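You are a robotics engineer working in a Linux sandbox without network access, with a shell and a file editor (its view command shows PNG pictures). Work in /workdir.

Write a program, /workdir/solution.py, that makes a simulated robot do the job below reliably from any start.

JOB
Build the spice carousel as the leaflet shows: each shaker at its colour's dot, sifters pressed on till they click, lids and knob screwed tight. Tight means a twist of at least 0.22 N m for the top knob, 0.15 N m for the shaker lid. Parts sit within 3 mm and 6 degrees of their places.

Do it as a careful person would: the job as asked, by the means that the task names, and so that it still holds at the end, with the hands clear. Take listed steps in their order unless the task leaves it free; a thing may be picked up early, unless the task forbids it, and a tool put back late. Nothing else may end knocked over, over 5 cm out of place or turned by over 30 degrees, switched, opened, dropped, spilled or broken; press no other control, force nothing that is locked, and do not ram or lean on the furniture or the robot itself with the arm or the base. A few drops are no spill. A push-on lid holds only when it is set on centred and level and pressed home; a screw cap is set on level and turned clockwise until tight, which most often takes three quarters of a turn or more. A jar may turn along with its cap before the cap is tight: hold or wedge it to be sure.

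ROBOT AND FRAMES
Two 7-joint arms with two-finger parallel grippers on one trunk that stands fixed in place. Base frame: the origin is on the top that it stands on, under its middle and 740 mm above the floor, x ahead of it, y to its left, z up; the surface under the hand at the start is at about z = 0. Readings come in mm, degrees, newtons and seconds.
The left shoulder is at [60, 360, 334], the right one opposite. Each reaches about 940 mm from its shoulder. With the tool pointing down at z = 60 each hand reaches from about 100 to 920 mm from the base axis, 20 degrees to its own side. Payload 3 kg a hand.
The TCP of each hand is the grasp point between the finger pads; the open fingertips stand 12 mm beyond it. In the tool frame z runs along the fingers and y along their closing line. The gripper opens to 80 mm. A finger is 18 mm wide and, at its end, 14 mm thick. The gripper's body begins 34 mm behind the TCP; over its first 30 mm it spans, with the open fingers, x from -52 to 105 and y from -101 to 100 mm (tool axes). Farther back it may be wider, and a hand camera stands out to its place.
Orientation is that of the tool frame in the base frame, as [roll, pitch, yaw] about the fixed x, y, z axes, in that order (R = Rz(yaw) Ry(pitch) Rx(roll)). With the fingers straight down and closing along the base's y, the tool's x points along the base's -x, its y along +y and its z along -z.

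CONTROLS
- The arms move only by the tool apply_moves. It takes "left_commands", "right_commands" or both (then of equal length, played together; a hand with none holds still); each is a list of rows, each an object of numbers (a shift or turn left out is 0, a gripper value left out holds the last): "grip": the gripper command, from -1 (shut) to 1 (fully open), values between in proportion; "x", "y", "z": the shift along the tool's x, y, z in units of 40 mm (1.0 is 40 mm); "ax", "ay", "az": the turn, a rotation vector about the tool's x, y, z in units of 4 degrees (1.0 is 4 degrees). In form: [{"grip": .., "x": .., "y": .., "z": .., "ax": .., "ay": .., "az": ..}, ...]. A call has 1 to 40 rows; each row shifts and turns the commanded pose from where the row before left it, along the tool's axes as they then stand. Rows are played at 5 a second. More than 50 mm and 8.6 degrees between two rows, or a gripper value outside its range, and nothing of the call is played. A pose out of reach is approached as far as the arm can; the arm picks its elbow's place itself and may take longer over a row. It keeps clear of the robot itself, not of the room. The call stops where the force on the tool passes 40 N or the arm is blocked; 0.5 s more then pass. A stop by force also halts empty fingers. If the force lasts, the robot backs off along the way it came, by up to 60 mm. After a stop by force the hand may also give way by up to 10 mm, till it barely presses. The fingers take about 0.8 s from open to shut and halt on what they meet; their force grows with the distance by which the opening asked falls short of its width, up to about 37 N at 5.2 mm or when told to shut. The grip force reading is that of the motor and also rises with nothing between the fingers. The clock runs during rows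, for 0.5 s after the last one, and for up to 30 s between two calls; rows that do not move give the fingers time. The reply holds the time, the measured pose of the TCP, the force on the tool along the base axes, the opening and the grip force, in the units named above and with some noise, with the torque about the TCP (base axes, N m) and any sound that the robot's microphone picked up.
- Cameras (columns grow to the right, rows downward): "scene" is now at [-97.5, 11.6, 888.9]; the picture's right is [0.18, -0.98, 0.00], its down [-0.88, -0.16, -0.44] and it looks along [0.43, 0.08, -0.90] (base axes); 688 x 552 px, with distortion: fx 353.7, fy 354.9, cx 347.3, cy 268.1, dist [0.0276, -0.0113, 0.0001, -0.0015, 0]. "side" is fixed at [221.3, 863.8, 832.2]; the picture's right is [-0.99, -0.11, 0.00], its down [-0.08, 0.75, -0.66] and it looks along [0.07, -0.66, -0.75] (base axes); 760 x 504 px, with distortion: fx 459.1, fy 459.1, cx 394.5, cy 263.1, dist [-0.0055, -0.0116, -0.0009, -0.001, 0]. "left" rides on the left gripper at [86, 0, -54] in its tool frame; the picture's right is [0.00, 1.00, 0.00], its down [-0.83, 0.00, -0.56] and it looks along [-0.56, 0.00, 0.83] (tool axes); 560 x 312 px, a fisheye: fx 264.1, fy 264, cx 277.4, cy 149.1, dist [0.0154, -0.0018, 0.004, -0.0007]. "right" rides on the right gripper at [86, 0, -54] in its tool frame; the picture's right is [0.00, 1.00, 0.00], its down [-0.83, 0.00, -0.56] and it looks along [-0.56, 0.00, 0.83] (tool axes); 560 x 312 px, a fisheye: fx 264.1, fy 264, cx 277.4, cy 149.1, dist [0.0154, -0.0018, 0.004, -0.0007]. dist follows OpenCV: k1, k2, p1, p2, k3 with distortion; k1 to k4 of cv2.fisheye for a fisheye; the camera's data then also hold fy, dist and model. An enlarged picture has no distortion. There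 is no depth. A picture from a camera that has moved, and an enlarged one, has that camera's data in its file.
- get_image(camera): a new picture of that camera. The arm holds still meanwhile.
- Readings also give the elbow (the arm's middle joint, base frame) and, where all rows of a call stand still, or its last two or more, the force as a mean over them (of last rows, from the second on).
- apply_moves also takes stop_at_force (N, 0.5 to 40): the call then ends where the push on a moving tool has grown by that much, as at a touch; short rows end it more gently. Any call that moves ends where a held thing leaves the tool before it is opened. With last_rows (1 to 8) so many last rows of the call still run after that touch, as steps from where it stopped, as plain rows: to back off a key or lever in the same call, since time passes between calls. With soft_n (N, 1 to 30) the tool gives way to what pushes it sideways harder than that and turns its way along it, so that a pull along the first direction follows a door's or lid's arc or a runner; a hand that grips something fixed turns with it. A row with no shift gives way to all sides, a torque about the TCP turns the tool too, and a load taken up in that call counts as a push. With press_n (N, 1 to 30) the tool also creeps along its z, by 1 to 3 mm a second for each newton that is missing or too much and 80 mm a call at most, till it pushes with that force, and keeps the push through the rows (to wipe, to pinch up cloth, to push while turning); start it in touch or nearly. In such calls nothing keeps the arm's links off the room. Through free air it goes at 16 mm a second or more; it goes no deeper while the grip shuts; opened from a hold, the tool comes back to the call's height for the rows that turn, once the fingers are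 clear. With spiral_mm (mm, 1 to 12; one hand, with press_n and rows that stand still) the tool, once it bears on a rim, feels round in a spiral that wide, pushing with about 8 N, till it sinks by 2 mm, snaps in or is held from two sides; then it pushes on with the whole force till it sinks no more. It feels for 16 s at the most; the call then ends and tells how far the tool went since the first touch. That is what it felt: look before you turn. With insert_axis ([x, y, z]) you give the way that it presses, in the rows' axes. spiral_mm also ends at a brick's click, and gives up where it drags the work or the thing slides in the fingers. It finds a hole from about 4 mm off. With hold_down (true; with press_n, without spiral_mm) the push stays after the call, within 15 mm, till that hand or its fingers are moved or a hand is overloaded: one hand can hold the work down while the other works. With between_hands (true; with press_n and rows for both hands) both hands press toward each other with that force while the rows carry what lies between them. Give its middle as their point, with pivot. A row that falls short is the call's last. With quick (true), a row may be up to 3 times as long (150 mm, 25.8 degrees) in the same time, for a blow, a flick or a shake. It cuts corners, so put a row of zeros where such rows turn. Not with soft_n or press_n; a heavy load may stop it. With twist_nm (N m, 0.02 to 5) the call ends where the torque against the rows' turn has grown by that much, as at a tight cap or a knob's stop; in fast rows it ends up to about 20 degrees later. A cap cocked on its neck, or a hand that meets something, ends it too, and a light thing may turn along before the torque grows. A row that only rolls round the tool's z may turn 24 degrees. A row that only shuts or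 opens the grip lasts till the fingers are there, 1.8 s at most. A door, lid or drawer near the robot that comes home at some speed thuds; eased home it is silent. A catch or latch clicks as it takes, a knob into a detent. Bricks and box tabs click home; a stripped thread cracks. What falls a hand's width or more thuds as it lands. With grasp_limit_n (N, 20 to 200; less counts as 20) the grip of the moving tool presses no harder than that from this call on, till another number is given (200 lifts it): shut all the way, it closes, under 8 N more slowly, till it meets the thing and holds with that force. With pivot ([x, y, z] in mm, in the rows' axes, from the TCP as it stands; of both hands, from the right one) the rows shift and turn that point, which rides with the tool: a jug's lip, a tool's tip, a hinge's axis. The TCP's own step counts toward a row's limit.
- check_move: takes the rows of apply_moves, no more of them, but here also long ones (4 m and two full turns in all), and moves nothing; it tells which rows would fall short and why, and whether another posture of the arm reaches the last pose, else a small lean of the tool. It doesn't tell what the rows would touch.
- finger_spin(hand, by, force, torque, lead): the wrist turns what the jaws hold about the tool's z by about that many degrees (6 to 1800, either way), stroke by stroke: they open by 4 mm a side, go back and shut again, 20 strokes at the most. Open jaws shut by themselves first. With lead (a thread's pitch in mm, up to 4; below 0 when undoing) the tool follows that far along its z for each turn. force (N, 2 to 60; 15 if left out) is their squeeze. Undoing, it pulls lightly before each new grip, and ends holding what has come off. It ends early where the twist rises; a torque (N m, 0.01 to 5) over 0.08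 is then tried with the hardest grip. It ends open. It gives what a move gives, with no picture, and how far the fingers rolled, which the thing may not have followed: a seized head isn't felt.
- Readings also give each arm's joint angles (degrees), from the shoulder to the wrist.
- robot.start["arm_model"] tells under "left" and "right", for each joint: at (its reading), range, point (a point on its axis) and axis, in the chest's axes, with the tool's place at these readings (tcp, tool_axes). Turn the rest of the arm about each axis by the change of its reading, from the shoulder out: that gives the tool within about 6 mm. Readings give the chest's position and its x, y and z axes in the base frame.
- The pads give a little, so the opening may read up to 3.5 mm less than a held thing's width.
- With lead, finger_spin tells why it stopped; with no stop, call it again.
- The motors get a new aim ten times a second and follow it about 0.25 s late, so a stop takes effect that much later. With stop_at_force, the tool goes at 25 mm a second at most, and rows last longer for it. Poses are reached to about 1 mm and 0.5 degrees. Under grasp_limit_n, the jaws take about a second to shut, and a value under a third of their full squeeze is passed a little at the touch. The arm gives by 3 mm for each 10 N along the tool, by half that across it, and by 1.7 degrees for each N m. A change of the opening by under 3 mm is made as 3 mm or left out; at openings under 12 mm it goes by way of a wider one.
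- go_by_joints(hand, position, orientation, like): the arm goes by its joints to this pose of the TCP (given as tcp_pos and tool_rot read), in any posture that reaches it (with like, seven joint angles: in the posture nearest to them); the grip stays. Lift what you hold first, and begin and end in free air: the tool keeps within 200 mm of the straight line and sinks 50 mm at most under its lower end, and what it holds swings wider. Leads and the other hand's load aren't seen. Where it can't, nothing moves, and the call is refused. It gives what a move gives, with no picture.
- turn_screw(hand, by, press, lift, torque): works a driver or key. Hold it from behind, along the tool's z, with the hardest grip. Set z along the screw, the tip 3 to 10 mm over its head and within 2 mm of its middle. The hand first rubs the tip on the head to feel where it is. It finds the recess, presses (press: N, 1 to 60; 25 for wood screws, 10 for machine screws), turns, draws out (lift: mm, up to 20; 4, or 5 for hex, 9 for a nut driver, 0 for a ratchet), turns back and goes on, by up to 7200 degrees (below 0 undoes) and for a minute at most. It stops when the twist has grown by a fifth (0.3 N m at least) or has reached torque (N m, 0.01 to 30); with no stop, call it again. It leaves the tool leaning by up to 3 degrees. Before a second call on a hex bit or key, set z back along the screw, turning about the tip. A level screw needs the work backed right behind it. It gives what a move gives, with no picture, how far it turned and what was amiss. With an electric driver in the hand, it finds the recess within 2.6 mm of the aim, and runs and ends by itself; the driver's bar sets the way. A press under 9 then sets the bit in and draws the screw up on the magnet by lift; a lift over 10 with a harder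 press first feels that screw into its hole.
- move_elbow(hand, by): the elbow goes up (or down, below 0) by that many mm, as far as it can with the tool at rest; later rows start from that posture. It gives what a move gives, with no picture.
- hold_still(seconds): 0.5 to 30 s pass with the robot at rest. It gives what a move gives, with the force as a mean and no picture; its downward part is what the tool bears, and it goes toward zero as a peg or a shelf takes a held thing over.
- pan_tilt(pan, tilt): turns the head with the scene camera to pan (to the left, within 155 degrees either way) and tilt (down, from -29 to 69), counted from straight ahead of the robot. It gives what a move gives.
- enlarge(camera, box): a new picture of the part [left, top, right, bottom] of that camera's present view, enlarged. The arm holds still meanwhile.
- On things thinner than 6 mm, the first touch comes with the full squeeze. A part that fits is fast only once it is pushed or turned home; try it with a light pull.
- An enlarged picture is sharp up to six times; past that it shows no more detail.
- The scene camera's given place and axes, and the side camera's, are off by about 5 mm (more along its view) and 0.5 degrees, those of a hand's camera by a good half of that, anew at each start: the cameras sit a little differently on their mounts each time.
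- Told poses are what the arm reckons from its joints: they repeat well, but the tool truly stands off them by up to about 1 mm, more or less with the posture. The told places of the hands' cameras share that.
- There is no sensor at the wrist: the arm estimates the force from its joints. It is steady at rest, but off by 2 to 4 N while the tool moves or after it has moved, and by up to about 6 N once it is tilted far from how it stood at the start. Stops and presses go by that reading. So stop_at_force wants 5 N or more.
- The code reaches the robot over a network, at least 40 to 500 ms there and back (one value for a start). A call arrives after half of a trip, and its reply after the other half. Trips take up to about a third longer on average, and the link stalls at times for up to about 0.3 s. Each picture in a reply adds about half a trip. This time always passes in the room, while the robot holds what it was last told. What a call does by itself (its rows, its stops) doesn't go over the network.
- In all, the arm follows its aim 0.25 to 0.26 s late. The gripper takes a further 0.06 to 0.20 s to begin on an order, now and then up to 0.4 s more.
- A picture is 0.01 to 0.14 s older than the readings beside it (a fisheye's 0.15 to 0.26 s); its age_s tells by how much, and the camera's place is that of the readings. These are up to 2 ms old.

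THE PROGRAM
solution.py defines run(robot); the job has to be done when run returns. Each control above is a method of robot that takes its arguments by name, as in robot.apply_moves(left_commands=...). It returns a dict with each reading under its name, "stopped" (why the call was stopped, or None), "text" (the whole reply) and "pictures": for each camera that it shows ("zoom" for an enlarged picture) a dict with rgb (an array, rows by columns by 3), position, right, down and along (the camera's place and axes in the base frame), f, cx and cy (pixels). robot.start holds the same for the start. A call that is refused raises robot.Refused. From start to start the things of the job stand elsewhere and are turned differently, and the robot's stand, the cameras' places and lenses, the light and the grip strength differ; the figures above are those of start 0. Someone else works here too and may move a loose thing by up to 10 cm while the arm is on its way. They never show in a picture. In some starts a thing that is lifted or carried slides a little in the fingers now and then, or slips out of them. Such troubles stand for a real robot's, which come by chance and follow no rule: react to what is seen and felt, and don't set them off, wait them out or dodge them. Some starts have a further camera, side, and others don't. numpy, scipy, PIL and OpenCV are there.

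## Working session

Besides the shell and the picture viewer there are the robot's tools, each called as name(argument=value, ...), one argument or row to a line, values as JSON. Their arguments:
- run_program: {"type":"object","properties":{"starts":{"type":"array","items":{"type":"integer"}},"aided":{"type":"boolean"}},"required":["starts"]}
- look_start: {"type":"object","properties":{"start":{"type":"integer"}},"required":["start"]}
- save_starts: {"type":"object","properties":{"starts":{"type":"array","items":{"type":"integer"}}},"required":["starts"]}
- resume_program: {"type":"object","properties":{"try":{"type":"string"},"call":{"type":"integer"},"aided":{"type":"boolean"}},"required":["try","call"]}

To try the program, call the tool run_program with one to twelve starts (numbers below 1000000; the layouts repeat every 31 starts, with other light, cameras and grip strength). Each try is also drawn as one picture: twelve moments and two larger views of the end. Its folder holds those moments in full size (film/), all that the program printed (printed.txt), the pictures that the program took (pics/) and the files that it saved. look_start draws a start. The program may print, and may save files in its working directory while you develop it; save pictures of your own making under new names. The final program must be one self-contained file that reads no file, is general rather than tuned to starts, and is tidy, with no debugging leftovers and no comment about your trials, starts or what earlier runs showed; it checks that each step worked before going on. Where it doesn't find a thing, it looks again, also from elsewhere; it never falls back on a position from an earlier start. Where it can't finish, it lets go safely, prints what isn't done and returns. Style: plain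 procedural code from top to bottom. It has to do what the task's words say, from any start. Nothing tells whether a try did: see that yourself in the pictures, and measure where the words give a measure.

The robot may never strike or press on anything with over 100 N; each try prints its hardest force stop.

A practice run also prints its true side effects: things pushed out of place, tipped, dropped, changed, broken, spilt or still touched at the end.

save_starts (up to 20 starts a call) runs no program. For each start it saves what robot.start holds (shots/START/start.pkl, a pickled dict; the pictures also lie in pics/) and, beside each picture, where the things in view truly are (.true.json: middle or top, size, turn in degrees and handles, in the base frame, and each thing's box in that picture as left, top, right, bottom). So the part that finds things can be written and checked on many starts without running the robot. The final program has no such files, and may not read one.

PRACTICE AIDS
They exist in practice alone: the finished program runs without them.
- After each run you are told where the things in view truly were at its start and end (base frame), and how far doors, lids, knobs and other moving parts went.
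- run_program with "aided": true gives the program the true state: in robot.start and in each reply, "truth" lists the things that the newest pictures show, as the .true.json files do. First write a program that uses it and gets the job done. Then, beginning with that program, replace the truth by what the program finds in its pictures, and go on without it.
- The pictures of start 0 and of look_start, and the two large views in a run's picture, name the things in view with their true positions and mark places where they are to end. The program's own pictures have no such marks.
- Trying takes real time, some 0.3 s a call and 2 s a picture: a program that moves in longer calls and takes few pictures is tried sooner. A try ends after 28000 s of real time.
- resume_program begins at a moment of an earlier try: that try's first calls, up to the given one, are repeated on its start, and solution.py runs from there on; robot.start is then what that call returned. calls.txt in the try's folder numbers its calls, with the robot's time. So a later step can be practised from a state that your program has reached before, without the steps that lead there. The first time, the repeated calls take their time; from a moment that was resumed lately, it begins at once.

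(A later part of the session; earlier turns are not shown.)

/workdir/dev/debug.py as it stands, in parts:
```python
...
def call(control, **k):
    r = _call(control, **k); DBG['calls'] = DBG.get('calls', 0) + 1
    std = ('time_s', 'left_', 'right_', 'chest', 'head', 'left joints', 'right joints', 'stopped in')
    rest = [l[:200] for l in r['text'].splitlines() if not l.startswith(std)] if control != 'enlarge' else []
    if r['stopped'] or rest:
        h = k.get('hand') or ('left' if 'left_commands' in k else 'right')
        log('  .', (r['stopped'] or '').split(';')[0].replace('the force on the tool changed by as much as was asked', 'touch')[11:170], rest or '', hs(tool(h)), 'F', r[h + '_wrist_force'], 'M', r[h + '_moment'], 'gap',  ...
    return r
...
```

```bash
cd /workdir && grep -a -B14 "slipped" runs/025_start3/log.txt | head -17 | cut -c1-220; echo; grep -a -B8 -A8 "40 N" runs/025_start39/log.txt | cut -c1-250;  grep -a -B6 -A1 "!! " runs/025_start39/log.txt | cut -c1-250; grep -a thud runs/025_start39/log.txt | cut -c1-200
```

```text
 397.9 c257   read_dots -> {'cumin': 0, 'chilli': 1, 'garlic': 2, 'oregano': 3, 'paprika': 4}
 397.9 c257  fit_next =========== shaker
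 402.7 c260   take_in -> e069 shaker(451,32) shaker(442,-137) shaker(512,-64) shaker(379,-40) lid(539,-162) lid(297,-27) sleeve(500,100) | 17 loose
 408.8 c263   locate -> e070 shaker (450.4 32.0 1.1 y32.1 t0.0) was (450.8 32.3 -0.6 y30.7 t0.0) w 0.78
 408.8 c263   spice_of -> oregano [0.16, 0.57, 0.08]
 408.8 c263   plan_carry -> shaker [450.8  32.3  -0.6] ('right', '(450.8 32.3 76.0 h220.7 l12.0)', '(285.7 122.3 29.3 y-144.1 t0.0)')
 408.8 c263   take right shaker
 412.8 c266    locate -> e071 shaker (450.2 32.3 1.3 y30.9 t0.0) was (450.8 32.3 -0.6 y30.7 t0.0) w 0.79
 417.4 c269      . row 1 (right hand): the force on the tool passed its limit at 40 N (the readings are from after the stop) ['stops so far: 1, the hardest at 40 N'] (450.8 32.8 77.4 h220.8 l11.9) F [-2.4, -1.2, -1.6] M [0.04, -0.03, 0.11] gap 34.9
 417.4 c269    !! take Setback('the right hand was stopped in row 1 (right hand): the force on the tool passed its limit at 40 N (the readings are from after the stop); the commanded pose is now the measured one')
 417.4 c269  recover 
 418.4 c270     .  ['stops so far: 1, the hardest at 40 N'] (450.9 32.9 77.8 h220.8 l11.9) F [-2.3, -1.3, -1.0] M [0.06, -0.02, 0.12] gap 47.9
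 419.6 c271     .  ['stops so far: 1, the hardest at 40 N'] (442.4 26.4 127.2 h220.8 l11.9) F [0.0, -1.3, 0.0] M [0.06, 0.21, 0.06] gap 47.9
 419.6 c271  find_carousel 
 422.4 c272     .  ['stops so far: 1, the hardest at 40 N'] (356.5 194.7 269.2 h241.6 l-24.9) F [-1.8, -1.0, 0.5] M [0.15, -0.28, 0.04] gap 47.9
 423.7 c273     .  ['stops so far: 1, the hardest at 40 N'] (356.8 194.7 268.7 h241.5 l-24.9) F [-1.4, -0.8, 2.1] M [0.13, -0.2, 0.01] gap 79.9
 423.7 c274   locate -> e072 rack (338.8 161.3 22.7 y-0.1 t0.0) was (339.2 161.0 23.3 y-0.1 t0.0) w 0.82
 423.7 c274   spice_of -> cumin [0.54, 0.4, 0.22]
 423.7 c274   spice_of -> chilli [0.94, 0.23, 0.2]
 423.7 c274   spice_of -> garlic [1.13, 1.11, 0.3]
 423.7 c274   spice_of -> oregano [0.34, 0.83, 0.43]
 423.7 c274   spice_of -> paprika [1.15, 0.7, 0.13]
 423.7 c274   read_dots -> {'cumin': 0, 'chilli': 1, 'garlic': 2, 'oregano': 3, 'paprika': 4}
 423.7 c274  fit_next =========== shaker
 426.4 c275     .  ['stops so far: 1, the hardest at 40 N'] (477.1 60.6 269.3 h225.3 l-24.9) F [-1.4, -2.0, -1.9] M [0.08, -0.1, -0.06] gap 79.9
 428.5 c276     .  ['stops so far: 1, the hardest at 40 N'] (476.8 57.6 268.0 h225.3 l-24.9) F [-0.4, -3.4, -2.3] M [0.4, 0.04, -0.12] gap 79.9
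 428.5 c277   take_in -> e073 shaker(449,31) shaker(512,-64) shaker(442,-138) shaker(379,-41) lid(539,-163) sleeve(500,100) | 17 loose
 433.2 c278     .  ['stops so far: 1, the hardest at 40 N'] (372.1 -46.4 246.6 h225.2 l10.3) F [0.2, -2.4, -1.5] M [0.27, 0.17, 0.15] gap 79.9
 434.4 c279     .  ['stops so far: 1, the hardest at 40 N'] (372.7 -45.7 246.6 h225.2 l9.7) F [0.0, -2.0, -0.5] M [0.16, 0.02, 0.21] gap 79.9
 434.4 c280   locate -> e074 shaker (448.5 31.2 0.9 y35.1 t0.0) was (449.0 30.9 -0.6 y33.8 t0.0) w 0.78
 434.4 c280   spice_of -> oregano [0.16, 0.57, 0.08]
 434.4 c280   plan_carry -> shaker [449.   30.9  -0.6] ('right', '(449.0 30.9 76.0 h223.8 l12.0)', '(285.3 122.5 29.3 y-144.1 t0.0)')
 434.4 c280   take right shaker
 437.2 c281      .  ['stops so far: 1, the hardest at 40 N'] (438.3 21.1 144.3 h224.0 l11.7) F [-1.1, -0.4, -0.5] M [0.02, 0.07, 0.12] gap 79.9
 438.4 c282      .  ['stops so far: 1, the hardest at 40 N'] (438.3 20.9 144.9 h223.5 l12.2) F [0.0, -0.7, -0.1] M [-0.13, 0.18, 0.17] gap 49.0
 438.4 c283    locate -> e075 shaker (448.2 31.7 1.0 y33.9 t0.0) was (449.0 30.9 -0.6 y33.8 t0.0) w 0.79
 439.9 c284      .  ['stops so far: 1, the hardest at 40 N'] (444.9 27.4 103.6 h224.0 l12.1) F [-1.1, -0.8, -0.6] M [-0.07, 0.05, 0.14] gap 49.0
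 441.9 c285      .  ['stops so far: 1, the hardest at 40 N'] (447.4 31.6 76.1 h224.0 l11.9) F [-0.3, -1.8, 0.3] M [0.09, 0.14, 0.22] gap 49.0
 443.4 c286      .  ['stops so far: 1, the hardest at 40 N'] (447.4 31.6 76.7 h224.0 l11.9) F [-0.4, 0.3, -0.2] M [-0.2, 0.16, 0.21] gap 35.3
 443.4 c287    fit_in_hand -> e076 shaker reach 3 shift [ 1.  -0.6 -0.6] turn [-1.   0.1 -7.2] w 0.68
 445.4 c288      .  ['stops so far: 1, the hardest at 40 N'] (437.3 22.1 145.4 h224.0 l11.9) F [-0.6, -1.6, -2.6] M [0.03, 0.05, 0.19] gap 35.3
 445.4 c288   take -> (437.3 22.1 145.4 h224.0 l11.9) F[-0.6, -1.6, -2.6] M[0.03, 0.05, 0.19] gap 35.3
 445.4 c288   bring right
 446.6 c289      .  ['stops so far: 1, the hardest at 40 N'] (437.6 22.8 181.7 h224.0 l11.8) F [0.8, -2.6, 0.5] M [0.14, 0.24, 0.14] gap 35.3
 448.2 c290      .  ['stops so far: 1, the hardest at 40 N'] (286.1 123.2 205.3 h219.1 l11.7) F [1.3, -1.2, -0.7] M [0.07, 0.35, 0.23] gap 35.3
 449.5 c291      .  ['stops so far: 1, the hardest at 40 N'] (285.2 122.1 204.4 h218.5 l12.2) F [-0.1, -1.3, -1.2] M [0.0, 0.11, 0.22] gap 35.3
 449.5 c292    locate -> e077 rack (339.0 161.1 23.0 y-0.1 t0.0) was (338.8 161.3 23.3 y-0.1 t0.0) w 0.65
 449.5 c293    fit_in_hand -> e078 shaker reach 2 shift [-0.8  0.   0.3] turn [-0.1 -0.4 -0.6] w 0.69
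 451.9 c294      .  ['stops so far: 1, the hardest at 40 N'] (285.3 122.1 141.7 h218.0 l11.6) F [-1.1, 0.3, -0.5] M [-0.21, -0.01, 0.16] gap 35.3
 451.9 c295    fit_in_hand -> e079 shaker reach 2 shift [ 0.2  0.  -0. ] turn [-0.   0.1  0.4] w 0.68
 453.5 c296      .  ['stops so far: 1, the hardest at 40 N'] (285.3 122.4 134.2 h218.5 l11.6) F [0.0, -0.4, 0.0] M [-0.1, 0.02, 0.36] gap 35.3
 456.4 c297      .  ['stops so far: 1, the hardest at 40 N'] (285.9 123.1 105.5 h218.5 l11.7) F [-0.1, -3.8, 2.7] M [0.2, 0.19, 0.1] gap 35.3
 456.4 c297    lower_onto -> True over -0.7 (285.9 123.1 105.5 h218.5 l11.7) F[-0.1, -3.8, 2.7] M[0.2, 0.19, 0.1] gap 35.3
 456.4 c297   bring -> stroke 0 over -0.7 off [0.3 0.9] (285.9 123.1 105.5 h218.5 l11.7) F[-0.1, -3.8, 2.7] M[0.2, 0.19, 0.1] gap 35.3 J [ 66.  18.  -2. 137. -18.  15.  43.]
 457.4 c298     .  ['stops so far: 1, the hardest at 40 N'] (285.9 123.2 104.5 h218.4 l11.7) F [0.5, -3.0, 1.7] M [0.24, 0.14, 0.11] gap 47.9
 459.1 c299     .  ['stops so far: 1, the hardest at 40 N'] (285.9 122.4 168.7 h218.5 l11.7) F [-0.1, -0.7, -0.4] M [0.06, -0.02, 0.03] gap 48.2
 459.1 c300   locate -> e080 shaker (285.5 122.3 30.0 y-144.7 t0.0) was (285.5 122.4 29.3 y-144.1 t0.0) w 0.80
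 459.1 c300  fit_next =========== shaker
 461.8 c301     .  ['stops so far: 1, the hardest at 40 N'] (406.5 -14.7 269.0 h224.8 l-24.9) F [-1.9, 0.2, -1.5] M [-0.14, 0.0, 0.04] gap 48.2
 463.1 c302     .  ['stops so far: 1, the hardest at 40 N'] (405.9 -13.0 268.7 h225.3 l-25.0) F [-3.8, 0.4, 0.4] M [0.0, -0.32, 0.17] gap 79.9
 463.1 c303   take_in -> e081 shaker(379,-41) shaker(513,-64) shaker(442,-137) lid(539,-163) lid(287,-30) lid(309,-137) lid(388,-200) sleeve(500,100) sifter(173,-21) | 16 loose
 468.1 c304     .  ['stops so far: 1, the hardest at 40 N'] (407.6 -146.0 246.1 h-75.0 l9.9) F [0.1, -1.6, 1.0] M [0.04, 0.21, 0.21] gap 79.9
 469.4 c305     .  ['stops so far: 1, the hardest at 40 N'] (407.6 -145.6 246.3 h-75.0 l9.9) F [0.6, -2.5, 1.3] M [0.15, 0.25, 0.22] gap 79.9
 469.4 c306   locate -> e082 shaker (380.1 -40.6 0.5 y5.4 t0.0) was (379.4 -41.0 -0.5 y3.6 t0.0) w 0.77
 469.4 c306   spice_of -> chilli [0.79, 0.09, 0.04]
 469.4 c306   plan_carry -> shaker [379.4 -41.   -0.5] ('right', '(379.4 -41.0 76.0 h223.6 l12.0)', '(359.6 224.0 29.3 y71.9 t0.0)')
 469.4 c306   take right shaker
 473.6 c307      .  ['stops so far: 1, the hardest at 40 N'] (368.5 -51.4 144.5 h223.5 l11.9) F [0.2, -1.1, 0.1] M [-0.08, 0.06, 0.23] gap 79.9
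 474.8 c308      .  ['stops so far: 1, the hardest at 40 N'] (369.0 -51.0 144.6 h223.6 l11.9) F [-0.8, 0.0, -0.4] M [-0.07, 0.01, 0.18] gap 47.9
 474.8 c309    locate -> e083 shaker (379.4 -40.1 0.6 y3.8 t0.0) was (379.4 -41.0 -0.5 y3.6 t0.0) w 0.76
 476.3 c310      .  ['stops so far: 1, the hardest at 40 N'] (375.4 -44.3 104.1 h223.5 l12.1) F [-0.5, -1.5, -0.5] M [0.08, 0.05, 0.15] gap 47.9
 478.1 c311      . row 1 (right hand): touch ['stops so far: 1, the hardest at 40 N'] (377.9 -40.3 85.8 h223.5 l11.9) F [-1.1, -0.5, -0.1] M [-0.03, 0.1, 0.1] gap 47.9
 478.1 c311    !! take Setback("the right hand was stopped in row 1 (right hand): the force on the tool changed by as much as was asked; the commanded pose now lies on the row's line, as far along as the tool got")
 478.1 c311  recover 
 479.2 c312     .  ['stops so far: 1, the hardest at 40 N'] (378.3 -41.4 86.3 h223.5 l11.9) F [0.2, -0.5, 0.2] M [0.04, 0.17, 0.1] gap 60.8
 480.4 c313     .  ['stops so far: 1, the hardest at 40 N'] (369.7 -48.9 134.9 h223.5 l11.9) F [-1.2, -0.9, -1.1] M [0.02, -0.12, 0.1] gap 60.8
 480.4 c313  find_carousel 
 483.7 c314     .  ['stops so far: 1, the hardest at 40 N'] (356.4 195.0 268.6 h242.0 l-24.8) F [-1.1, -1.3, 0.9] M [0.19, -0.11, -0.05] gap 60.8
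 484.9 c315     .  ['stops so far: 1, the hardest at 40 N'] (356.9 194.7 268.5 h242.0 l-24.8) F [-0.9, -1.8, 0.0] M [0.17, -0.04, 0.0] gap 79.9
 484.9 c316   locate -> e084 rack (339.7 161.3 22.9 y-0.8 t0.0) was (339.0 161.1 23.3 y-0.1 t0.0) w 0.81
 484.9 c316  fit_next =========== shaker
 487.8 c317     .  ['stops so far: 1, the hardest at 40 N'] (406.6 -13.2 269.0 h225.1 l-24.8) F [-1.9, -1.3, 0.7] M [0.11, -0.01, 0.05] gap 79.9
 489.0 c318     .  ['stops so far: 1, the hardest at 40 N'] (406.5 -12.9 268.9 h225.1 l-24.9) F [-2.0, -1.5, 0.9] M [0.13, 0.0, 0.07] gap 79.9
 489.0 c319   take_in -> e085 shaker(513,-64) shaker(442,-137) ring(441,-84) lid(539,-163) lid(287,-29) lid(388,-200) lid(309,-137) sleeve(500,100) sifter(173,-20) | 16 loose
 492.8 c320     .  ['stops so far: 1, the hardest at 40 N'] (544.9 -43.1 268.3 h213.2 l-25.1) F [-2.9, -0.3, 0.2] M [-0.01, -0.13, 0.1] gap 79.9
 494.0 c321     .  ['stops so far: 1, the hardest at 40 N'] (544.5 -42.9 268.6 h213.2 l-25.0) F [-3.1, -0.9, 0.0] M [0.04, -0.12, 0.09] gap 79.9
 494.0 c322   take_in -> e086 shaker(512,-63) shaker(428,-81) shaker(442,-136) lid(539,-162) lid(397,-192) sleeve(500,101) | 16 loose
 498.5 c323     .  ['stops so far: 1, the hardest at 40 N'] (420.9 -123.3 246.9 h213.1 l10.1) F [-1.7, -1.6, 0.0] M [0.22, -0.03, 0.22] gap 79.9
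 499.8 c324     .  ['stops so far: 1, the hardest at 40 N'] (421.0 -123.1 246.7 h213.1 l10.0) F [-1.5, -1.8, 0.0] M [0.22, -0.01, 0.31] gap 79.9
 499.8 c325   locate -> e087 shaker (511.6 -63.6 0.6 y-27.6 t0.0) was (511.9 -63.5 -0.6 y-25.9 t0.0) w 0.80
 499.8 c325   spice_of -> paprika [0.97, 0.49, 0.04]
 499.8 c325   plan_carry -> shaker [511.9 -63.5  -0.6] ('right', '(511.9 -63.5 76.0 h214.1 l12.0)', '(359.2 98.1 29.3 y-72.8 t0.0)')
 499.8 c325   take right shaker
 502.5 c326      .  ['stops so far: 1, the hardest at 40 N'] (500.2 -71.2 144.5 h214.2 l11.7) F [-0.5, -0.8, 0.4] M [0.1, -0.04, 0.23] gap 79.9
 503.7 c327      .  ['stops so far: 1, the hardest at 40 N'] (499.3 -72.0 144.7 h214.2 l12.3) F [-0.9, -2.5, 0.3] M [0.15, -0.02, 0.26] gap 47.9
 503.7 c328    locate -> e088 shaker (511.6 -63.1 0.9 y-26.9 t0.0) was (511.9 -63.5 -0.6 y-25.9 t0.0) w 0.80
 505.2 c329      .  ['stops so far: 1, the hardest at 40 N'] (507.2 -66.1 104.5 h214.1 l11.9) F [-1.7, -1.5, 0.2] M [-0.01, -0.08, 0.17] gap 47.9
 507.2 c330      .  ['stops so far: 1, the hardest at 40 N'] (511.2 -63.5 75.7 h214.2 l11.9) F [-0.1, -2.4, 0.0] M [0.19, 0.1, 0.18] gap 47.9
 509.0 c331      .  ['stops so far: 1, the hardest at 40 N'] (511.8 -63.2 77.0 h213.9 l12.3) F [0.0, -2.0, 2.2] M [0.11, 0.16, 0.11] gap 34.9
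 509.0 c332    fit_in_hand -> e089 shaker reach 3 shift [-3.7  0.1 -0. ] turn [-0.9 -0.6 -3.5] w 0.65
 511.0 c333      .  ['stops so far: 1, the hardest at 40 N'] (500.4 -70.9 144.3 h213.9 l12.1) F [-1.0, 0.0, -2.0] M [-0.05, -0.03, 0.23] gap 34.9
 511.0 c333   take -> (500.4 -70.9 144.3 h213.9 l12.1) F[-1.0, 0.0, -2.0] M[-0.05, -0.03, 0.23] gap 34.9
 511.0 c333   bring right
 512.2 c334      .  ['stops so far: 1, the hardest at 40 N'] (500.4 -70.9 182.4 h213.9 l12.1) F [0.1, -0.4, -0.5] M [0.04, 0.07, 0.05] gap 34.9
 515.8 c335      .  ['stops so far: 1, the hardest at 40 N'] (361.4 97.5 205.4 h-15.8 l12.5) F [-2.8, -1.1, -0.8] M [0.18, -0.21, 0.19] gap 34.9
 517.1 c336      .  ['stops so far: 1, the hardest at 40 N'] (361.8 97.6 205.3 h-15.6 l12.4) F [-1.7, -1.2, -1.4] M [0.17, -0.03, 0.26] gap 34.9
 517.1 c337    locate -> e090 rack (339.6 161.1 23.6 y-0.4 t0.0) was (339.7 161.3 23.3 y-0.8 t0.0) w 0.72
 517.1 c338    fit_in_hand -> e091 shaker reach 2 shift [-0.4  0.6  0.3] turn [-0.2  0.2 -0.6] w 0.70
 519.5 c339      .  ['stops so far: 1, the hardest at 40 N'] (363.4 97.5 142.6 h-15.9 l12.2) F [0.5, -0.7, -1.0] M [0.05, 0.22, 0.11] gap 34.9
 519.5 c340    fit_in_hand -> e092 shaker reach 2 shift [ 0.1 -0.4 -0. ] turn [0.1 0.  0.5] w 0.71
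 521.1 c341      .  ['stops so far: 1, the hardest at 40 N'] (362.9 97.6 134.3 h-15.4 l12.6) F [-0.8, -3.6, -0.4] M [0.3, -0.05, 0.04] gap 34.9
 523.7 c342      .  ['stops so far: 1, the hardest at 40 N'] (362.5 97.8 105.9 h-15.4 l12.7) F [-0.8, -2.5, 0.8] M [0.28, -0.02, 0.04] gap 34.9
 523.7 c342    lower_onto -> True over -0.6 (362.5 97.8 105.9 h-15.4 l12.7) F[-0.8, -2.5, 0.8] M[0.28, -0.02, 0.04] gap 34.9
 523.7 c342   bring -> stroke 0 over -0.6 off [-0.6  0.4] (362.5 97.8 105.9 h-15.4 l12.7) F[-0.8, -2.5, 0.8] M[0.28, -0.02, 0.04] gap 34.9 J [  50.   23.    4.  124.   16.   39. -124.]
 524.8 c343     .  ['stops so far: 1, the hardest at 40 N'] (362.7 97.4 105.9 h-14.9 l12.5) F [-1.1, -2.7, 3.3] M [0.31, -0.02, 0.07] gap 48.6
 526.5 c344     .  ['stops so far: 1, the hardest at 40 N'] (362.3 97.4 169.6 h-14.9 l12.6) F [0.1, -0.6, -3.4] M [0.06, 0.22, 0.15] gap 49.0
 526.5 c345   locate -> e093 shaker (360.8 99.1 30.1 y-69.0 t0.0) was (359.6 98.1 29.3 y-72.4 t0.0) w 0.78
 526.5 c345  fit_next =========== shaker
 530.7 c346     .  ['stops so far: 1, the hardest at 40 N'] (458.4 -57.5 269.0 h217.2 l-24.8) F [-0.8, -2.0, 0.1] M [0.13, -0.07, -0.11] gap 49.0
 531.9 c347     .  ['stops so far: 1, the hardest at 40 N'] (458.3 -57.4 268.9 h217.3 l-24.8) F [-0.8, -1.8, -0.1] M [0.11, -0.06, -0.09] gap 79.9
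 531.9 c348   take_in -> e094 shaker(427,-81) shaker(441,-136) lid(539,-163) lid(309,-137) lid(387,-200) sleeve(500,100) | 15 loose
 537.0 c349     .  ['stops so far: 1, the hardest at 40 N'] (440.8 -188.7 246.2 h-82.9 l10.0) F [-0.5, -0.1, -2.2] M [0.05, 0.16, 0.15] gap 79.9
 538.3 c350     .  ['stops so far: 1, the hardest at 40 N'] (440.9 -188.5 246.3 h-82.9 l10.0) F [-0.5, -0.2, -2.4] M [0.05, 0.15, 0.15] gap 79.9
 538.3 c351   locate -> e095 shaker (427.8 -80.9 0.7 y11.4 t0.0) was (427.4 -81.0 -0.5 y11.2 t0.0) w 0.76
 540.0 c352     .  ['stops so far: 1, the hardest at 40 N'] (459.4 -184.6 246.4 h-72.7 l10.0) F [0.7, -0.6, -1.2] M [-0.02, 0.15, 0.18] gap 79.9
 541.2 c353     .  ['stops so far: 1, the hardest at 40 N'] (459.3 -184.7 246.4 h-72.8 l10.0) F [0.7, -0.7, -1.3] M [-0.02, 0.13, 0.21] gap 79.9
 541.2 c354   locate -> e096 shaker (427.9 -80.3 0.4 y11.6 t0.0) was (427.4 -81.0 -0.5 y11.2 t0.0) w 0.77
< truncated lines 129-694 >
... shift [ 0.1 -0.   0. ] turn [-0.   0.1 -0. ] w 0.67
1350.7 c871    .  ['stops so far: 1, the hardest at 40 N'] (359.1 223.9 136.0 h-77.9 l12.8) F [-0.4, -2.1, 0.2] M [0.2, 0.13, 0.23] gap 34.9
1355.6 c872    .  ['stops so far: 1, the hardest at 40 N'] (358.0 223.7 124.2 h-77.4 l13.0) F [1.4, 0.0, 0.3] M [-0.05, 0.33, 0.11] gap 34.9
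1356.8 c873    .  ['stops so far: 1, the hardest at 40 N'] (358.4 223.5 143.8 h-77.4 l13.0) F [-0.2, -2.0, -0.7] M [0.24, 0.15, -0.01] gap 34.9
1358.1 c874    .  ['stops so far: 1, the hardest at 40 N'] (359.7 224.2 167.6 h-77.4 l12.5) F [0.8, -3.4, -1.1] M [0.46, 0.3, 0.11] gap 34.9
1358.1 c875  locate -> e304 shaker (358.6 223.4 29.8 y72.2 t0.0) was (359.7 224.2 29.6 y72.4 t0.0) w 0.74
1358.1 c876  fit_in_hand -> e305 sifter reach 2 shift [ 0.  -0.1 -0.1] turn [-0.  0. -0.] w 0.69
1360.3 c877    .  ['stops so far: 1, the hardest at 40 N'] (357.7 223.3 135.9 h-77.9 l12.9) F [-1.3, -2.2, -0.7] M [0.16, 0.09, 0.14] gap 34.9
1365.3 c878    .  ['stops so far: 1, the hardest at 40 N'] (358.0 223.0 122.6 h-77.9 l12.9) F [-0.4, -2.5, -0.3] M [0.28, 0.05, 0.03] gap 34.9
1366.6 c879    .  ['stops so far: 1, the hardest at 40 N'] (357.9 222.7 143.0 h-77.9 l12.9) F [0.7, -1.5, 0.3] M [0.08, 0.25, 0.13] gap 34.9
1367.9 c880    .  ['stops so far: 1, the hardest at 40 N'] (358.9 223.3 168.3 h-77.9 l12.9) F [0.4, -2.0, -1.1] M [0.2, 0.23, 0.19] gap 34.9
1367.9 c881  locate -> e306 rack (338.6 161.6 23.1 y-0.4 t0.0) was (338.8 161.5 23.3 y-0.9 t0.0) w 0.72
1367.9 c882  locate -> e307 shaker (358.1 223.5 30.0 y72.6 t0.0) was (357.8 223.7 29.8 y72.7 t0.0) w 0.74
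1367.9 c883  fit_in_hand -> e308 sifter reach 2 shift [-0.2  0.1  0. ] turn [-0.  -0.1 -0. ] w 0.68
1370.5 c884    .  ['stops so far: 1, the hardest at 40 N'] (359.8 223.3 136.3 h-77.5 l12.8) F [-1.1, -2.4, 1.7] M [0.1, 0.0, 0.07] gap 34.9
1375.2 c885    .  ['stops so far: 1, the hardest at 40 N'] (359.7 224.7 126.7 h-77.4 l12.9) F [-0.2, -0.4, 4.0] M [0.22, 0.23, 0.22] gap 34.9
1376.5 c886    .  ['stops so far: 1, the hardest at 40 N'] (359.6 223.4 143.4 h-77.4 l12.7) F [-1.3, -1.2, -1.2] M [0.3, 0.0, 0.09] gap 34.9
1377.7 c887    .  ['stops so far: 1, the hardest at 40 N'] (358.5 223.7 168.2 h-77.4 l12.8) F [0.4, -1.1, -1.5] M [0.18, 0.19, 0.08] gap 34.9
1377.7 c888  locate -> e309 shaker (358.9 224.6 30.0 y72.7 t0.0) was (358.1 223.5 30.0 y72.6 t0.0) w 0.75
1377.7 c889  fit_in_hand -> e310 sifter reach 2 shift [0.  0.1 0. ] turn [ 0.  -0.5 -0. ] w 0.67
1379.9 c890    .  ['stops so far: 1, the hardest at 40 N'] (360.7 224.8 136.5 h-77.3 l12.3) F [0.3, -2.3, -0.5] M [0.26, 0.18, 0.21] gap 34.9
1384.6 c891    .  ['stops so far: 1, the hardest at 40 N'] (361.6 225.5 126.6 h-77.3 l12.3) F [-2.5, -1.7, 2.5] M [0.29, 0.21, -0.09] gap 34.9
1385.8 c892    .  ['stops so far: 1, the hardest at 40 N'] (360.7 224.5 144.2 h-77.2 l12.2) F [-0.2, -3.2, -0.3] M [0.21, 0.08, 0.06] gap 34.9
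1387.1 c893    .  ['stops so far: 1, the hardest at 40 N'] (359.3 224.4 168.0 h-77.2 l12.2) F [-0.1, -1.1, -0.8] M [0.21, 0.33, 0.04] gap 34.9
1387.1 c894  locate -> e311 shaker (360.3 223.7 29.8 y72.2 t0.0) was (358.9 224.6 30.0 y72.7 t0.0) w 0.75
1387.1 c895  fit_in_hand -> e312 sifter reach 2 shift [-0.  -0.2 -0.1] turn [0.  0.1 0. ] w 0.68
1389.3 c896    .  ['stops so far: 1, the hardest at 40 N'] (362.1 224.3 135.9 h-77.7 l12.2) F [-0.5, -1.5, 1.1] M [0.09, 0.23, 0.26] gap 34.9
1394.4 c897    .  ['stops so far: 1, the hardest at 40 N'] (362.5 224.9 126.7 h-78.0 l12.3) F [-0.7, -0.3, 6.8] M [0.22, 0.24, 0.19] gap 34.9
1395.6 c898    .  ['stops so far: 1, the hardest at 40 N'] (362.3 224.0 143.5 h-77.9 l12.2) F [-1.0, -3.0, -1.9] M [0.38, 0.06, 0.06] gap 34.9
1396.9 c899    .  ['stops so far: 1, the hardest at 40 N'] (360.8 223.2 167.2 h-77.4 l12.1) F [1.5, -0.6, -0.6] M [-0.01, 0.26, 0.09] gap 34.9
1396.9 c900  locate -> e313 rack (338.7 161.5 23.2 y-1.8 t0.0) was (338.6 161.6 23.3 y-0.4 t0.0) w 0.69
1396.9 c901  locate -> e314 shaker (362.1 223.7 29.9 y71.2 t0.0) was (361.8 223.0 29.8 y70.8 t0.0) w 0.75
1396.9 c902  fit_in_hand -> e315 sifter reach 2 shift [-0.1 -0.1  0. ] turn [-0.   0.1  0. ] w 0.67
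1399.5 c903    .  ['stops so far: 1, the hardest at 40 N'] (360.2 223.5 135.9 h-79.0 l12.6) F [-1.4, -2.7, 0.0] M [0.3, 0.06, 0.09] gap 34.9
1404.2 c904    .  ['stops so far: 1, the hardest at 40 N'] (360.6 223.4 124.6 h-78.9 l11.9) F [-0.8, -0.9, -0.2] M [0.08, 0.15, 0.04] gap 34.9
1405.4 c905    .  ['stops so far: 1, the hardest at 40 N'] (360.3 223.2 143.9 h-78.9 l11.9) F [2.3, -1.9, -0.1] M [0.19, 0.25, 0.19] gap 34.9
1406.7 c906    .  ['stops so far: 1, the hardest at 40 N'] (361.5 223.3 167.6 h-78.3 l12.4) F [-1.9, -3.1, 0.2] M [0.24, 0.04, 0.06] gap 34.9
1406.7 c907  locate -> e316 shaker (360.3 223.7 29.8 y71.3 t0.0) was (362.1 223.7 29.9 y71.2 t0.0) w 0.74
1406.7 c908  fit_in_hand -> e317 sifter reach 2 shift [0.  0.1 0.1] turn [0.  0.1 0. ] w 0.66
1408.9 c909    .  ['stops so far: 1, the hardest at 40 N'] (359.1 223.0 136.1 h-78.8 l12.4) F [-1.1, -1.8, -0.7] M [0.07, 0.03, 0.04] gap 34.9
1413.6 c910    .  ['stops so far: 1, the hardest at 40 N'] (358.8 223.3 124.2 h-78.8 l12.5) F [1.0, -1.9, 1.1] M [0.09, 0.21, 0.11] gap 34.9
1414.8 c911    .  ['stops so far: 1, the hardest at 40 N'] (359.1 222.9 144.5 h-78.8 l12.4) F [0.0, -2.7, -0.6] M [0.22, 0.15, 0.05] gap 34.9
1416.1 c912    .  ['stops so far: 1, the hardest at 40 N'] (359.8 222.7 167.9 h-78.8 l12.5) F [-0.3, -2.4, -0.5] M [0.31, 0.22, 0.1] gap 34.9
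1416.1 c913  locate -> e318 shaker (359.1 222.8 29.7 y71.4 t0.0) was (360.3 223.7 29.8 y71.3 t0.0) w 0.74
1416.1 c914  fit_in_hand -> e319 sifter reach 2 shift [-0.   0.1  0. ] turn [-0. -0. -0.] w 0.64
1418.3 c915    .  ['stops so far: 1, the hardest at 40 N'] (358.0 223.2 135.7 h-78.8 l12.4) F [0.5, -4.2, 0.8] M [0.43, 0.17, 0.2] gap 34.9
1423.4 c916    .  ['stops so far: 1, the hardest at 40 N'] (357.4 222.0 126.4 h-78.3 l12.5) F [-1.5, -0.3, 5.4] M [0.32, -0.04, 0.04] gap 34.9
1424.6 c917    .  ['stops so far: 1, the hardest at 40 N'] (357.2 221.2 142.8 h-78.3 l12.4) F [-0.2, -3.1, -0.9] M [0.39, 0.11, -0.04] gap 34.9
1425.9 c918    .  ['stops so far: 1, the hardest at 40 N'] (359.4 222.8 168.3 h-78.7 l12.3) F [0.2, -3.6, 0.1] M [0.43, 0.06, 0.01] gap 34.9
1425.9 c919  locate -> e320 rack (338.6 161.5 23.0 y1.0 t0.0) was (338.7 161.5 23.3 y-1.8 t0.0) w 0.70
1425.9 c920  locate -> e321 shaker (357.5 223.8 30.0 y74.5 t0.0) was (356.1 223.7 29.7 y74.1 t0.0) w 0.75
1425.9 c921  fit_in_hand -> e322 sifter reach 2 shift [-0.2 -0.   0. ] turn [ 0.  -0.4 -0. ] w 0.65
1428.5 c922    .  ['stops so far: 1, the hardest at 40 N'] (359.7 224.5 136.1 h-75.8 l11.7) F [-0.7, -0.9, -2.0] M [0.19, 0.18, 0.13] gap 34.9
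1433.2 c923    .  ['stops so far: 1, the hardest at 40 N'] (360.1 225.2 126.8 h-75.3 l12.1) F [-0.8, -0.2, 3.5] M [0.14, -0.03, 0.07] gap 34.9
1434.5 c924    .  ['stops so far: 1, the hardest at 40 N'] (359.9 223.9 144.2 h-75.3 l12.0) F [1.2, -2.1, -1.4] M [0.04, 0.26, 0.13] gap 34.9
1435.7 c925    .  ['stops so far: 1, the hardest at 40 N'] (357.4 223.1 168.1 h-75.3 l12.1) F [0.5, -3.1, 0.9] M [0.42, 0.27, 0.04] gap 34.9
1435.7 c926  locate -> e323 shaker (357.9 224.7 30.0 y73.6 t0.0) was (357.5 223.8 30.0 y74.5 t0.0) w 0.75
1435.7 c927  fit_in_hand -> e324 sifter reach 2 shift [ 0.   0.1 -0. ] turn [ 0.  -0.1  0. ] w 0.68
1437.9 c928    .  ['stops so far: 1, the hardest at 40 N'] (360.6 225.1 135.5 h-76.5 l11.7) F [-0.9, -4.0, 0.6] M [0.45, 0.17, 0.15] gap 34.9
1442.6 c929    .  ['stops so far: 1, the hardest at 40 N'] (360.7 226.4 126.3 h-76.9 l12.1) F [-1.8, -0.8, 4.7] M [0.15, 0.2, -0.1] gap 34.9
1443.8 c930    .  ['stops so far: 1, the hardest at 40 N'] (360.5 225.0 143.9 h-76.8 l12.0) F [-0.4, -0.4, -0.1] M [0.03, 0.06, 0.09] gap 34.9
1445.1 c931    .  ['stops so far: 1, the hardest at 40 N'] (357.9 224.6 167.8 h-76.3 l11.4) F [-0.4, -2.3, 1.2] M [0.15, 0.04, -0.07] gap 34.9
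1445.1 c932  locate -> e325 shaker (358.6 224.8 29.9 y73.3 t0.0) was (357.9 224.7 30.0 y73.6 t0.0) w 0.74
1445.1 c933  fit_in_hand -> e326 sifter reach 2 shift [-0.1 -0.  -0. ] turn [0.  0.2 0. ] w 0.66
1447.3 c934    .  ['stops so far: 1, the hardest at 40 N'] (360.6 225.1 136.3 h-76.3 l11.9) F [0.5, -2.2, 1.7] M [0.14, 0.2, 0.14] gap 34.9
1452.3 c935    .  ['stops so far: 1, the hardest at 40 N'] (361.4 226.9 125.7 h-76.7 l12.6) F [-0.8, -1.2, 5.8] M [0.15, 0.17, 0.13] gap 34.9
1453.6 c936    .  ['stops so far: 1, the hardest at 40 N'] (361.5 225.4 142.9 h-76.8 l12.5) F [0.0, -2.0, 1.0] M [0.08, 0.15, 0.03] gap 34.9
1454.8 c937    .  ['stops so far: 1, the hardest at 40 N'] (358.7 224.1 167.9 h-76.8 l11.9) F [0.4, -0.8, 1.2] M [0.05, 0.17, 0.11] gap 34.9
1454.8 c938  locate -> e327 rack (339.0 160.9 23.4 y0.8 t0.0) was (338.6 161.5 23.3 y1.0 t0.0) w 0.70
1454.8 c939  locate -> e328 shaker (358.0 225.2 30.0 y73.5 t0.0) was (359.1 224.2 29.9 y73.2 t0.0) w 0.75
1454.8 c940  fit_in_hand -> e329 sifter reach 2 shift [ 0.2 -0.1 -0.2] turn [-0.  1. -0.] w 0.64
1457.5 c941    .  ['stops so far: 1, the hardest at 40 N'] (355.8 224.6 136.0 h-76.7 l12.7) F [1.9, -1.5, -0.5] M [0.15, 0.2, 0.25] gap 34.9
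1462.3 c942    .  ['stops so far: 1, the hardest at 40 N'] (355.9 224.2 123.8 h-76.6 l13.3) F [-3.2, -1.0, -0.4] M [0.3, 0.11, 0.01] gap 34.9
1463.6 c943    .  ['stops so far: 1, the hardest at 40 N'] (355.7 223.8 143.5 h-76.6 l13.3) F [-1.5, -2.3, -1.7] M [0.2, 0.04, 0.02] gap 34.9
1464.8 c944    .  ['stops so far: 1, the hardest at 40 N'] (357.9 225.0 167.9 h-76.1 l13.2) F [0.1, -1.7, 0.2] M [0.17, 0.26, 0.01] gap 34.9
1464.8 c945  locate -> e330 shaker (355.7 224.9 29.6 y75.1 t0.0) was (358.0 225.2 30.0 y73.5 t0.0) w 0.74
1464.8 c946  fit_in_hand -> e331 sifter reach 2 shift [-0.1  0.2  0. ] turn [ 0.  -0.1  0. ] w 0.67
1467.1 c947    .  ['stops so far: 1, the hardest at 40 N'] (353.4 223.4 135.1 h-75.2 l12.8) F [-1.4, -2.3, 1.3] M [0.25, -0.1, 0.04] gap 34.9
1472.0 c948    .  ['stops so far: 1, the hardest at 40 N'] (354.3 224.5 123.6 h-74.4 l12.9) F [-2.0, -2.5, -1.6] M [0.3, 0.04, 0.1] gap 34.9
1473.2 c949    .  ['stops so far: 1, the hardest at 40 N'] (354.0 224.2 143.5 h-74.4 l12.9) F [1.0, -2.9, -0.6] M [0.19, 0.29, 0.15] gap 34.9
1474.5 c950    .  ['stops so far: 1, the hardest at 40 N'] (355.5 224.4 167.5 h-74.9 l12.9) F [-0.5, -1.4, 0.5] M [0.07, 0.19, 0.05] gap 34.9
1474.5 c951  locate -> e332 shaker (354.5 224.3 30.0 y75.5 t0.0) was (355.7 224.9 29.6 y75.1 t0.0) w 0.73
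1474.5 c952  fit_in_hand -> e333 sifter reach 2 shift [-0.1 -0.   0. ] turn [ 0. -0. -0.] w 0.65
1476.7 c953    .  ['stops so far: 1, the hardest at 40 N'] (352.1 223.7 135.4 h-74.9 l12.9) F [-3.2, -2.1, -0.3] M [0.26, -0.16, 0.04] gap 34.9
1481.9 c954    .  ['stops so far: 1, the hardest at 40 N'] (352.8 222.7 123.2 h-74.5 l12.9) F [-1.6, -3.2, -0.2] M [0.38, -0.03, -0.01] gap 34.9
1483.2 c955    .  ['stops so far: 1, the hardest at 40 N'] (352.9 222.4 142.4 h-74.5 l12.8) F [-0.9, -4.9, -0.5] M [0.4, 0.11, -0.05] gap 34.9
1483.2 c955  recover 
1483.2 c955   put_down right [460. -20.]
1485.3 c956      .  ['stops so far: 1, the hardest at 40 N'] (433.4 185.8 142.5 h-69.9 l13.0) F [-2.2, -4.0, -1.5] M [0.37, -0.16, 0.03] gap 34.9
1486.5 c957      .  ['stops so far: 1, the hardest at 40 N'] (474.3 99.7 142.7 h-64.9 l13.0) F [-2.1, -2.9, 0.9] M [0.4, -0.04, 0.05] gap 34.9
1487.8 c958      .  ['stops so far: 1, the hardest at 40 N'] (460.5 -20.6 142.7 h-60.1 l13.1) F [0.6, -0.8, -0.4] M [0.19, 0.24, 0.12] gap 34.9
1489.1 c959      .  ['stops so far: 1, the hardest at 40 N'] (460.7 -20.5 142.6 h-60.1 l13.1) F [1.3, -1.2, -1.0] M [0.2, 0.41, 0.13] gap 34.9
1489.1 c960    fit_in_hand -> e334 sifter reach 2 shift [ 0.2 -0.  -0.2] turn [ 0.  -0.2  0. ] w 0.74
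1491.7 c961      .  ['stops so far: 1, the hardest at 40 N'] (460.1 -20.1 22.9 h-59.9 l12.5) F [-0.3, -1.4, 0.0] M [0.14, 0.12, 0.11] gap 34.9
1493.6 c962      . row 4 (right hand): touch ['stops so far: 1, the hardest at 40 N'] (460.3 -20.2 14.8 h-59.9 l12.5) F [-0.4, -2.7, 1.1] M [0.19, 0.0, 0.11] gap 34.9
1494.7 c963      .  ['stops so far: 1, the hardest at 40 N'] (460.3 -20.2 14.7 h-59.9 l12.5) F [-0.6, -2.6, 0.4] M [0.2, 0.0, 0.11] gap 47.9
1496.3 c964      .  ['stops so far: 1, the hardest at 40 N'] (460.3 -20.2 79.7 h-60.0 l12.5) F [-0.3, -2.2, 0.3] M [0.24, 0.12, 0.1] gap 47.9
  56.9 c40   locate -> e015 sifter (173.0 -20.6 -1.0 y0.0 t0.0) was (173.8 -19.7 0.2 y0.0 t0.0) w 0.83
  61.0 c44   locate -> e016 sifter (173.1 -21.0 -0.1 y0.0 t0.0) was (173.8 -19.7 0.2 y0.0 t0.0) w 0.80
  65.7 c47   take_in -> e017 lid(286,-28) lid(307,-135) lid(310,113) lid(158,151) lid(386,-197) sifter(149,-145) sifter(203,58) sifter(238,-206) sifter(172,-20) sifter(92,112) | 20 loose
  65.7 c47  calibrate -> [-0.04 -0.37 -0.53  0.05  0.09  0.13]
  65.7 c47  calibrate right
  79.6 c54   take_in -> e018 shaker(439,-137) shaker(509,-64) shaker(447,33) shaker(481,-292) lid(385,-200) | 19 loose
  79.6 c54   !! calibrate Setback('no part to check the camera on')
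  79.6 c54  recover 
--
 408.8 c263   locate -> e070 shaker (450.4 32.0 1.1 y32.1 t0.0) was (450.8 32.3 -0.6 y30.7 t0.0) w 0.78
 408.8 c263   spice_of -> oregano [0.16, 0.57, 0.08]
 408.8 c263   plan_carry -> shaker [450.8  32.3  -0.6] ('right', '(450.8 32.3 76.0 h220.7 l12.0)', '(285.7 122.3 29.3 y-144.1 t0.0)')
 408.8 c263   take right shaker
 412.8 c266    locate -> e071 shaker (450.2 32.3 1.3 y30.9 t0.0) was (450.8 32.3 -0.6 y30.7 t0.0) w 0.79
 417.4 c269      . row 1 (right hand): the force on the tool passed its limit at 40 N (the readings are from after the stop) ['stops so far: 1, the hardest at 40 N'] (450.8 32.8 77.4 h220.8 l11.9) F [-2.4, -1.2, -1.6] M [0.04, -0.03, 0.11] gap 34.9
 417.4 c269    !! take Setback('the right hand was stopped in row 1 (right hand): the force on the tool passed its limit at 40 N (the readings are from after the stop); the commanded pose is now the measured one')
 417.4 c269  recover 
--
 469.4 c306   take right shaker
 473.6 c307      .  ['stops so far: 1, the hardest at 40 N'] (368.5 -51.4 144.5 h223.5 l11.9) F [0.2, -1.1, 0.1] M [-0.08, 0.06, 0.23] gap 79.9
 474.8 c308      .  ['stops so far: 1, the hardest at 40 N'] (369.0 -51.0 144.6 h223.6 l11.9) F [-0.8, 0.0, -0.4] M [-0.07, 0.01, 0.18] gap 47.9
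 474.8 c309    locate -> e083 shaker (379.4 -40.1 0.6 y3.8 t0.0) was (379.4 -41.0 -0.5 y3.6 t0.0) w 0.76
 476.3 c310      .  ['stops so far: 1, the hardest at 40 N'] (375.4 -44.3 104.1 h223.5 l12.1) F [-0.5, -1.5, -0.5] M [0.08, 0.05, 0.15] gap 47.9
 478.1 c311      . row 1 (right hand): touch ['stops so far: 1, the hardest at 40 N'] (377.9 -40.3 85.8 h223.5 l11.9) F [-1.1, -0.5, -0.1] M [-0.03, 0.1, 0.1] gap 47.9
 478.1 c311    !! take Setback("the right hand was stopped in row 1 (right hand): the force on the tool changed by as much as was asked; the commanded pose now lies on the row's line, as far along as the tool got")
 478.1 c311  recover 
 337.9 c219     .  ['heard: thud'] (339.0 161.1 124.6 h240.1 l0.0) F [-1.2, -1.8, 1.8] M [0.01, 0.01, 0.1] gap 64.1
```

```bash
cd /workdir && sed -i "s/'left joints', 'right joints', 'stopped in')/'left joints', 'right joints', 'stopped in', 'stops so far')/" dev/debug.py; tail -12 runs/025_start3/log.txt | cut -c1-220; n=$(ls runs/025_start3/e*.pkl | tail -1 | sed 's/.*\/e\([0-9]*\)_.*/\1/'); dev/show 025_start3 $((10#$n-2)) $((10#$n-1)) $((10#$n))
```

```text
 375.0 c276  plan_carry -> sifter [248.3 -67.3   0.5] ('left', '(248.3 -67.3 15.0 h80.0 l12.0)', '(297.3 116.3 104.8 y-151.2 t0.0)')
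 375.0 c276  take left sifter
 381.3 c279   locate -> e078 sifter (248.8 -66.5 -0.2 y0.0 t0.0) was (248.3 -67.3 0.5 y0.0 t0.0) w 0.78
 385.6 c283   fit_in_hand -> e079 sifter reach 3 shift [-0.3  0.3  0.4] turn [-0.  -0.1  0. ] w 0.68
 387.4 c284  take -> (250.8 -53.6 83.6 h80.4 l11.9) F[-1.6, 0.4, 0.8] M[-0.01, -0.1, 0.05] gap 34.3
 391.7 c288  locate -> e080 rack (355.8 148.0 22.5 y-6.7 t0.0) was (356.3 148.0 23.3 y-7.1 t0.0) w 0.67
 391.7 c289  locate -> e081 shaker (297.2 116.0 29.3 y-149.3 t0.0) was (297.1 115.8 29.3 y-150.8 t0.0) w 0.72
 391.7 c290  fit_in_hand -> e082 sifter reach 2 shift [ 2.3 -0.   1.6] turn [-0.   2.1 -0. ] w 0.22
 391.7 c290  fit_in_hand -> e083 sifter reach 12 shift [0.1 0.1 4.5] turn [ 0.  -0.6  0. ] w 0.68
 401.4 c295  locate -> e084 shaker (297.4 116.5 29.4 y-149.2 t0.0) was (297.2 116.0 29.3 y-149.3 t0.0) w 0.74
 401.4 c296  fit_in_hand -> e085 sifter reach 2 shift [-0.1 -0.   0.1] turn [0. 0. 0.] w 0.69
 404.6 c298    . row 5 (left hand): the held thing left the tool  (303.3 123.9 138.3 h51.4 l27.5) F [-0.5, 0.4, 1.2] M [0.09, -0.01, 0.0] gap 0.0
```

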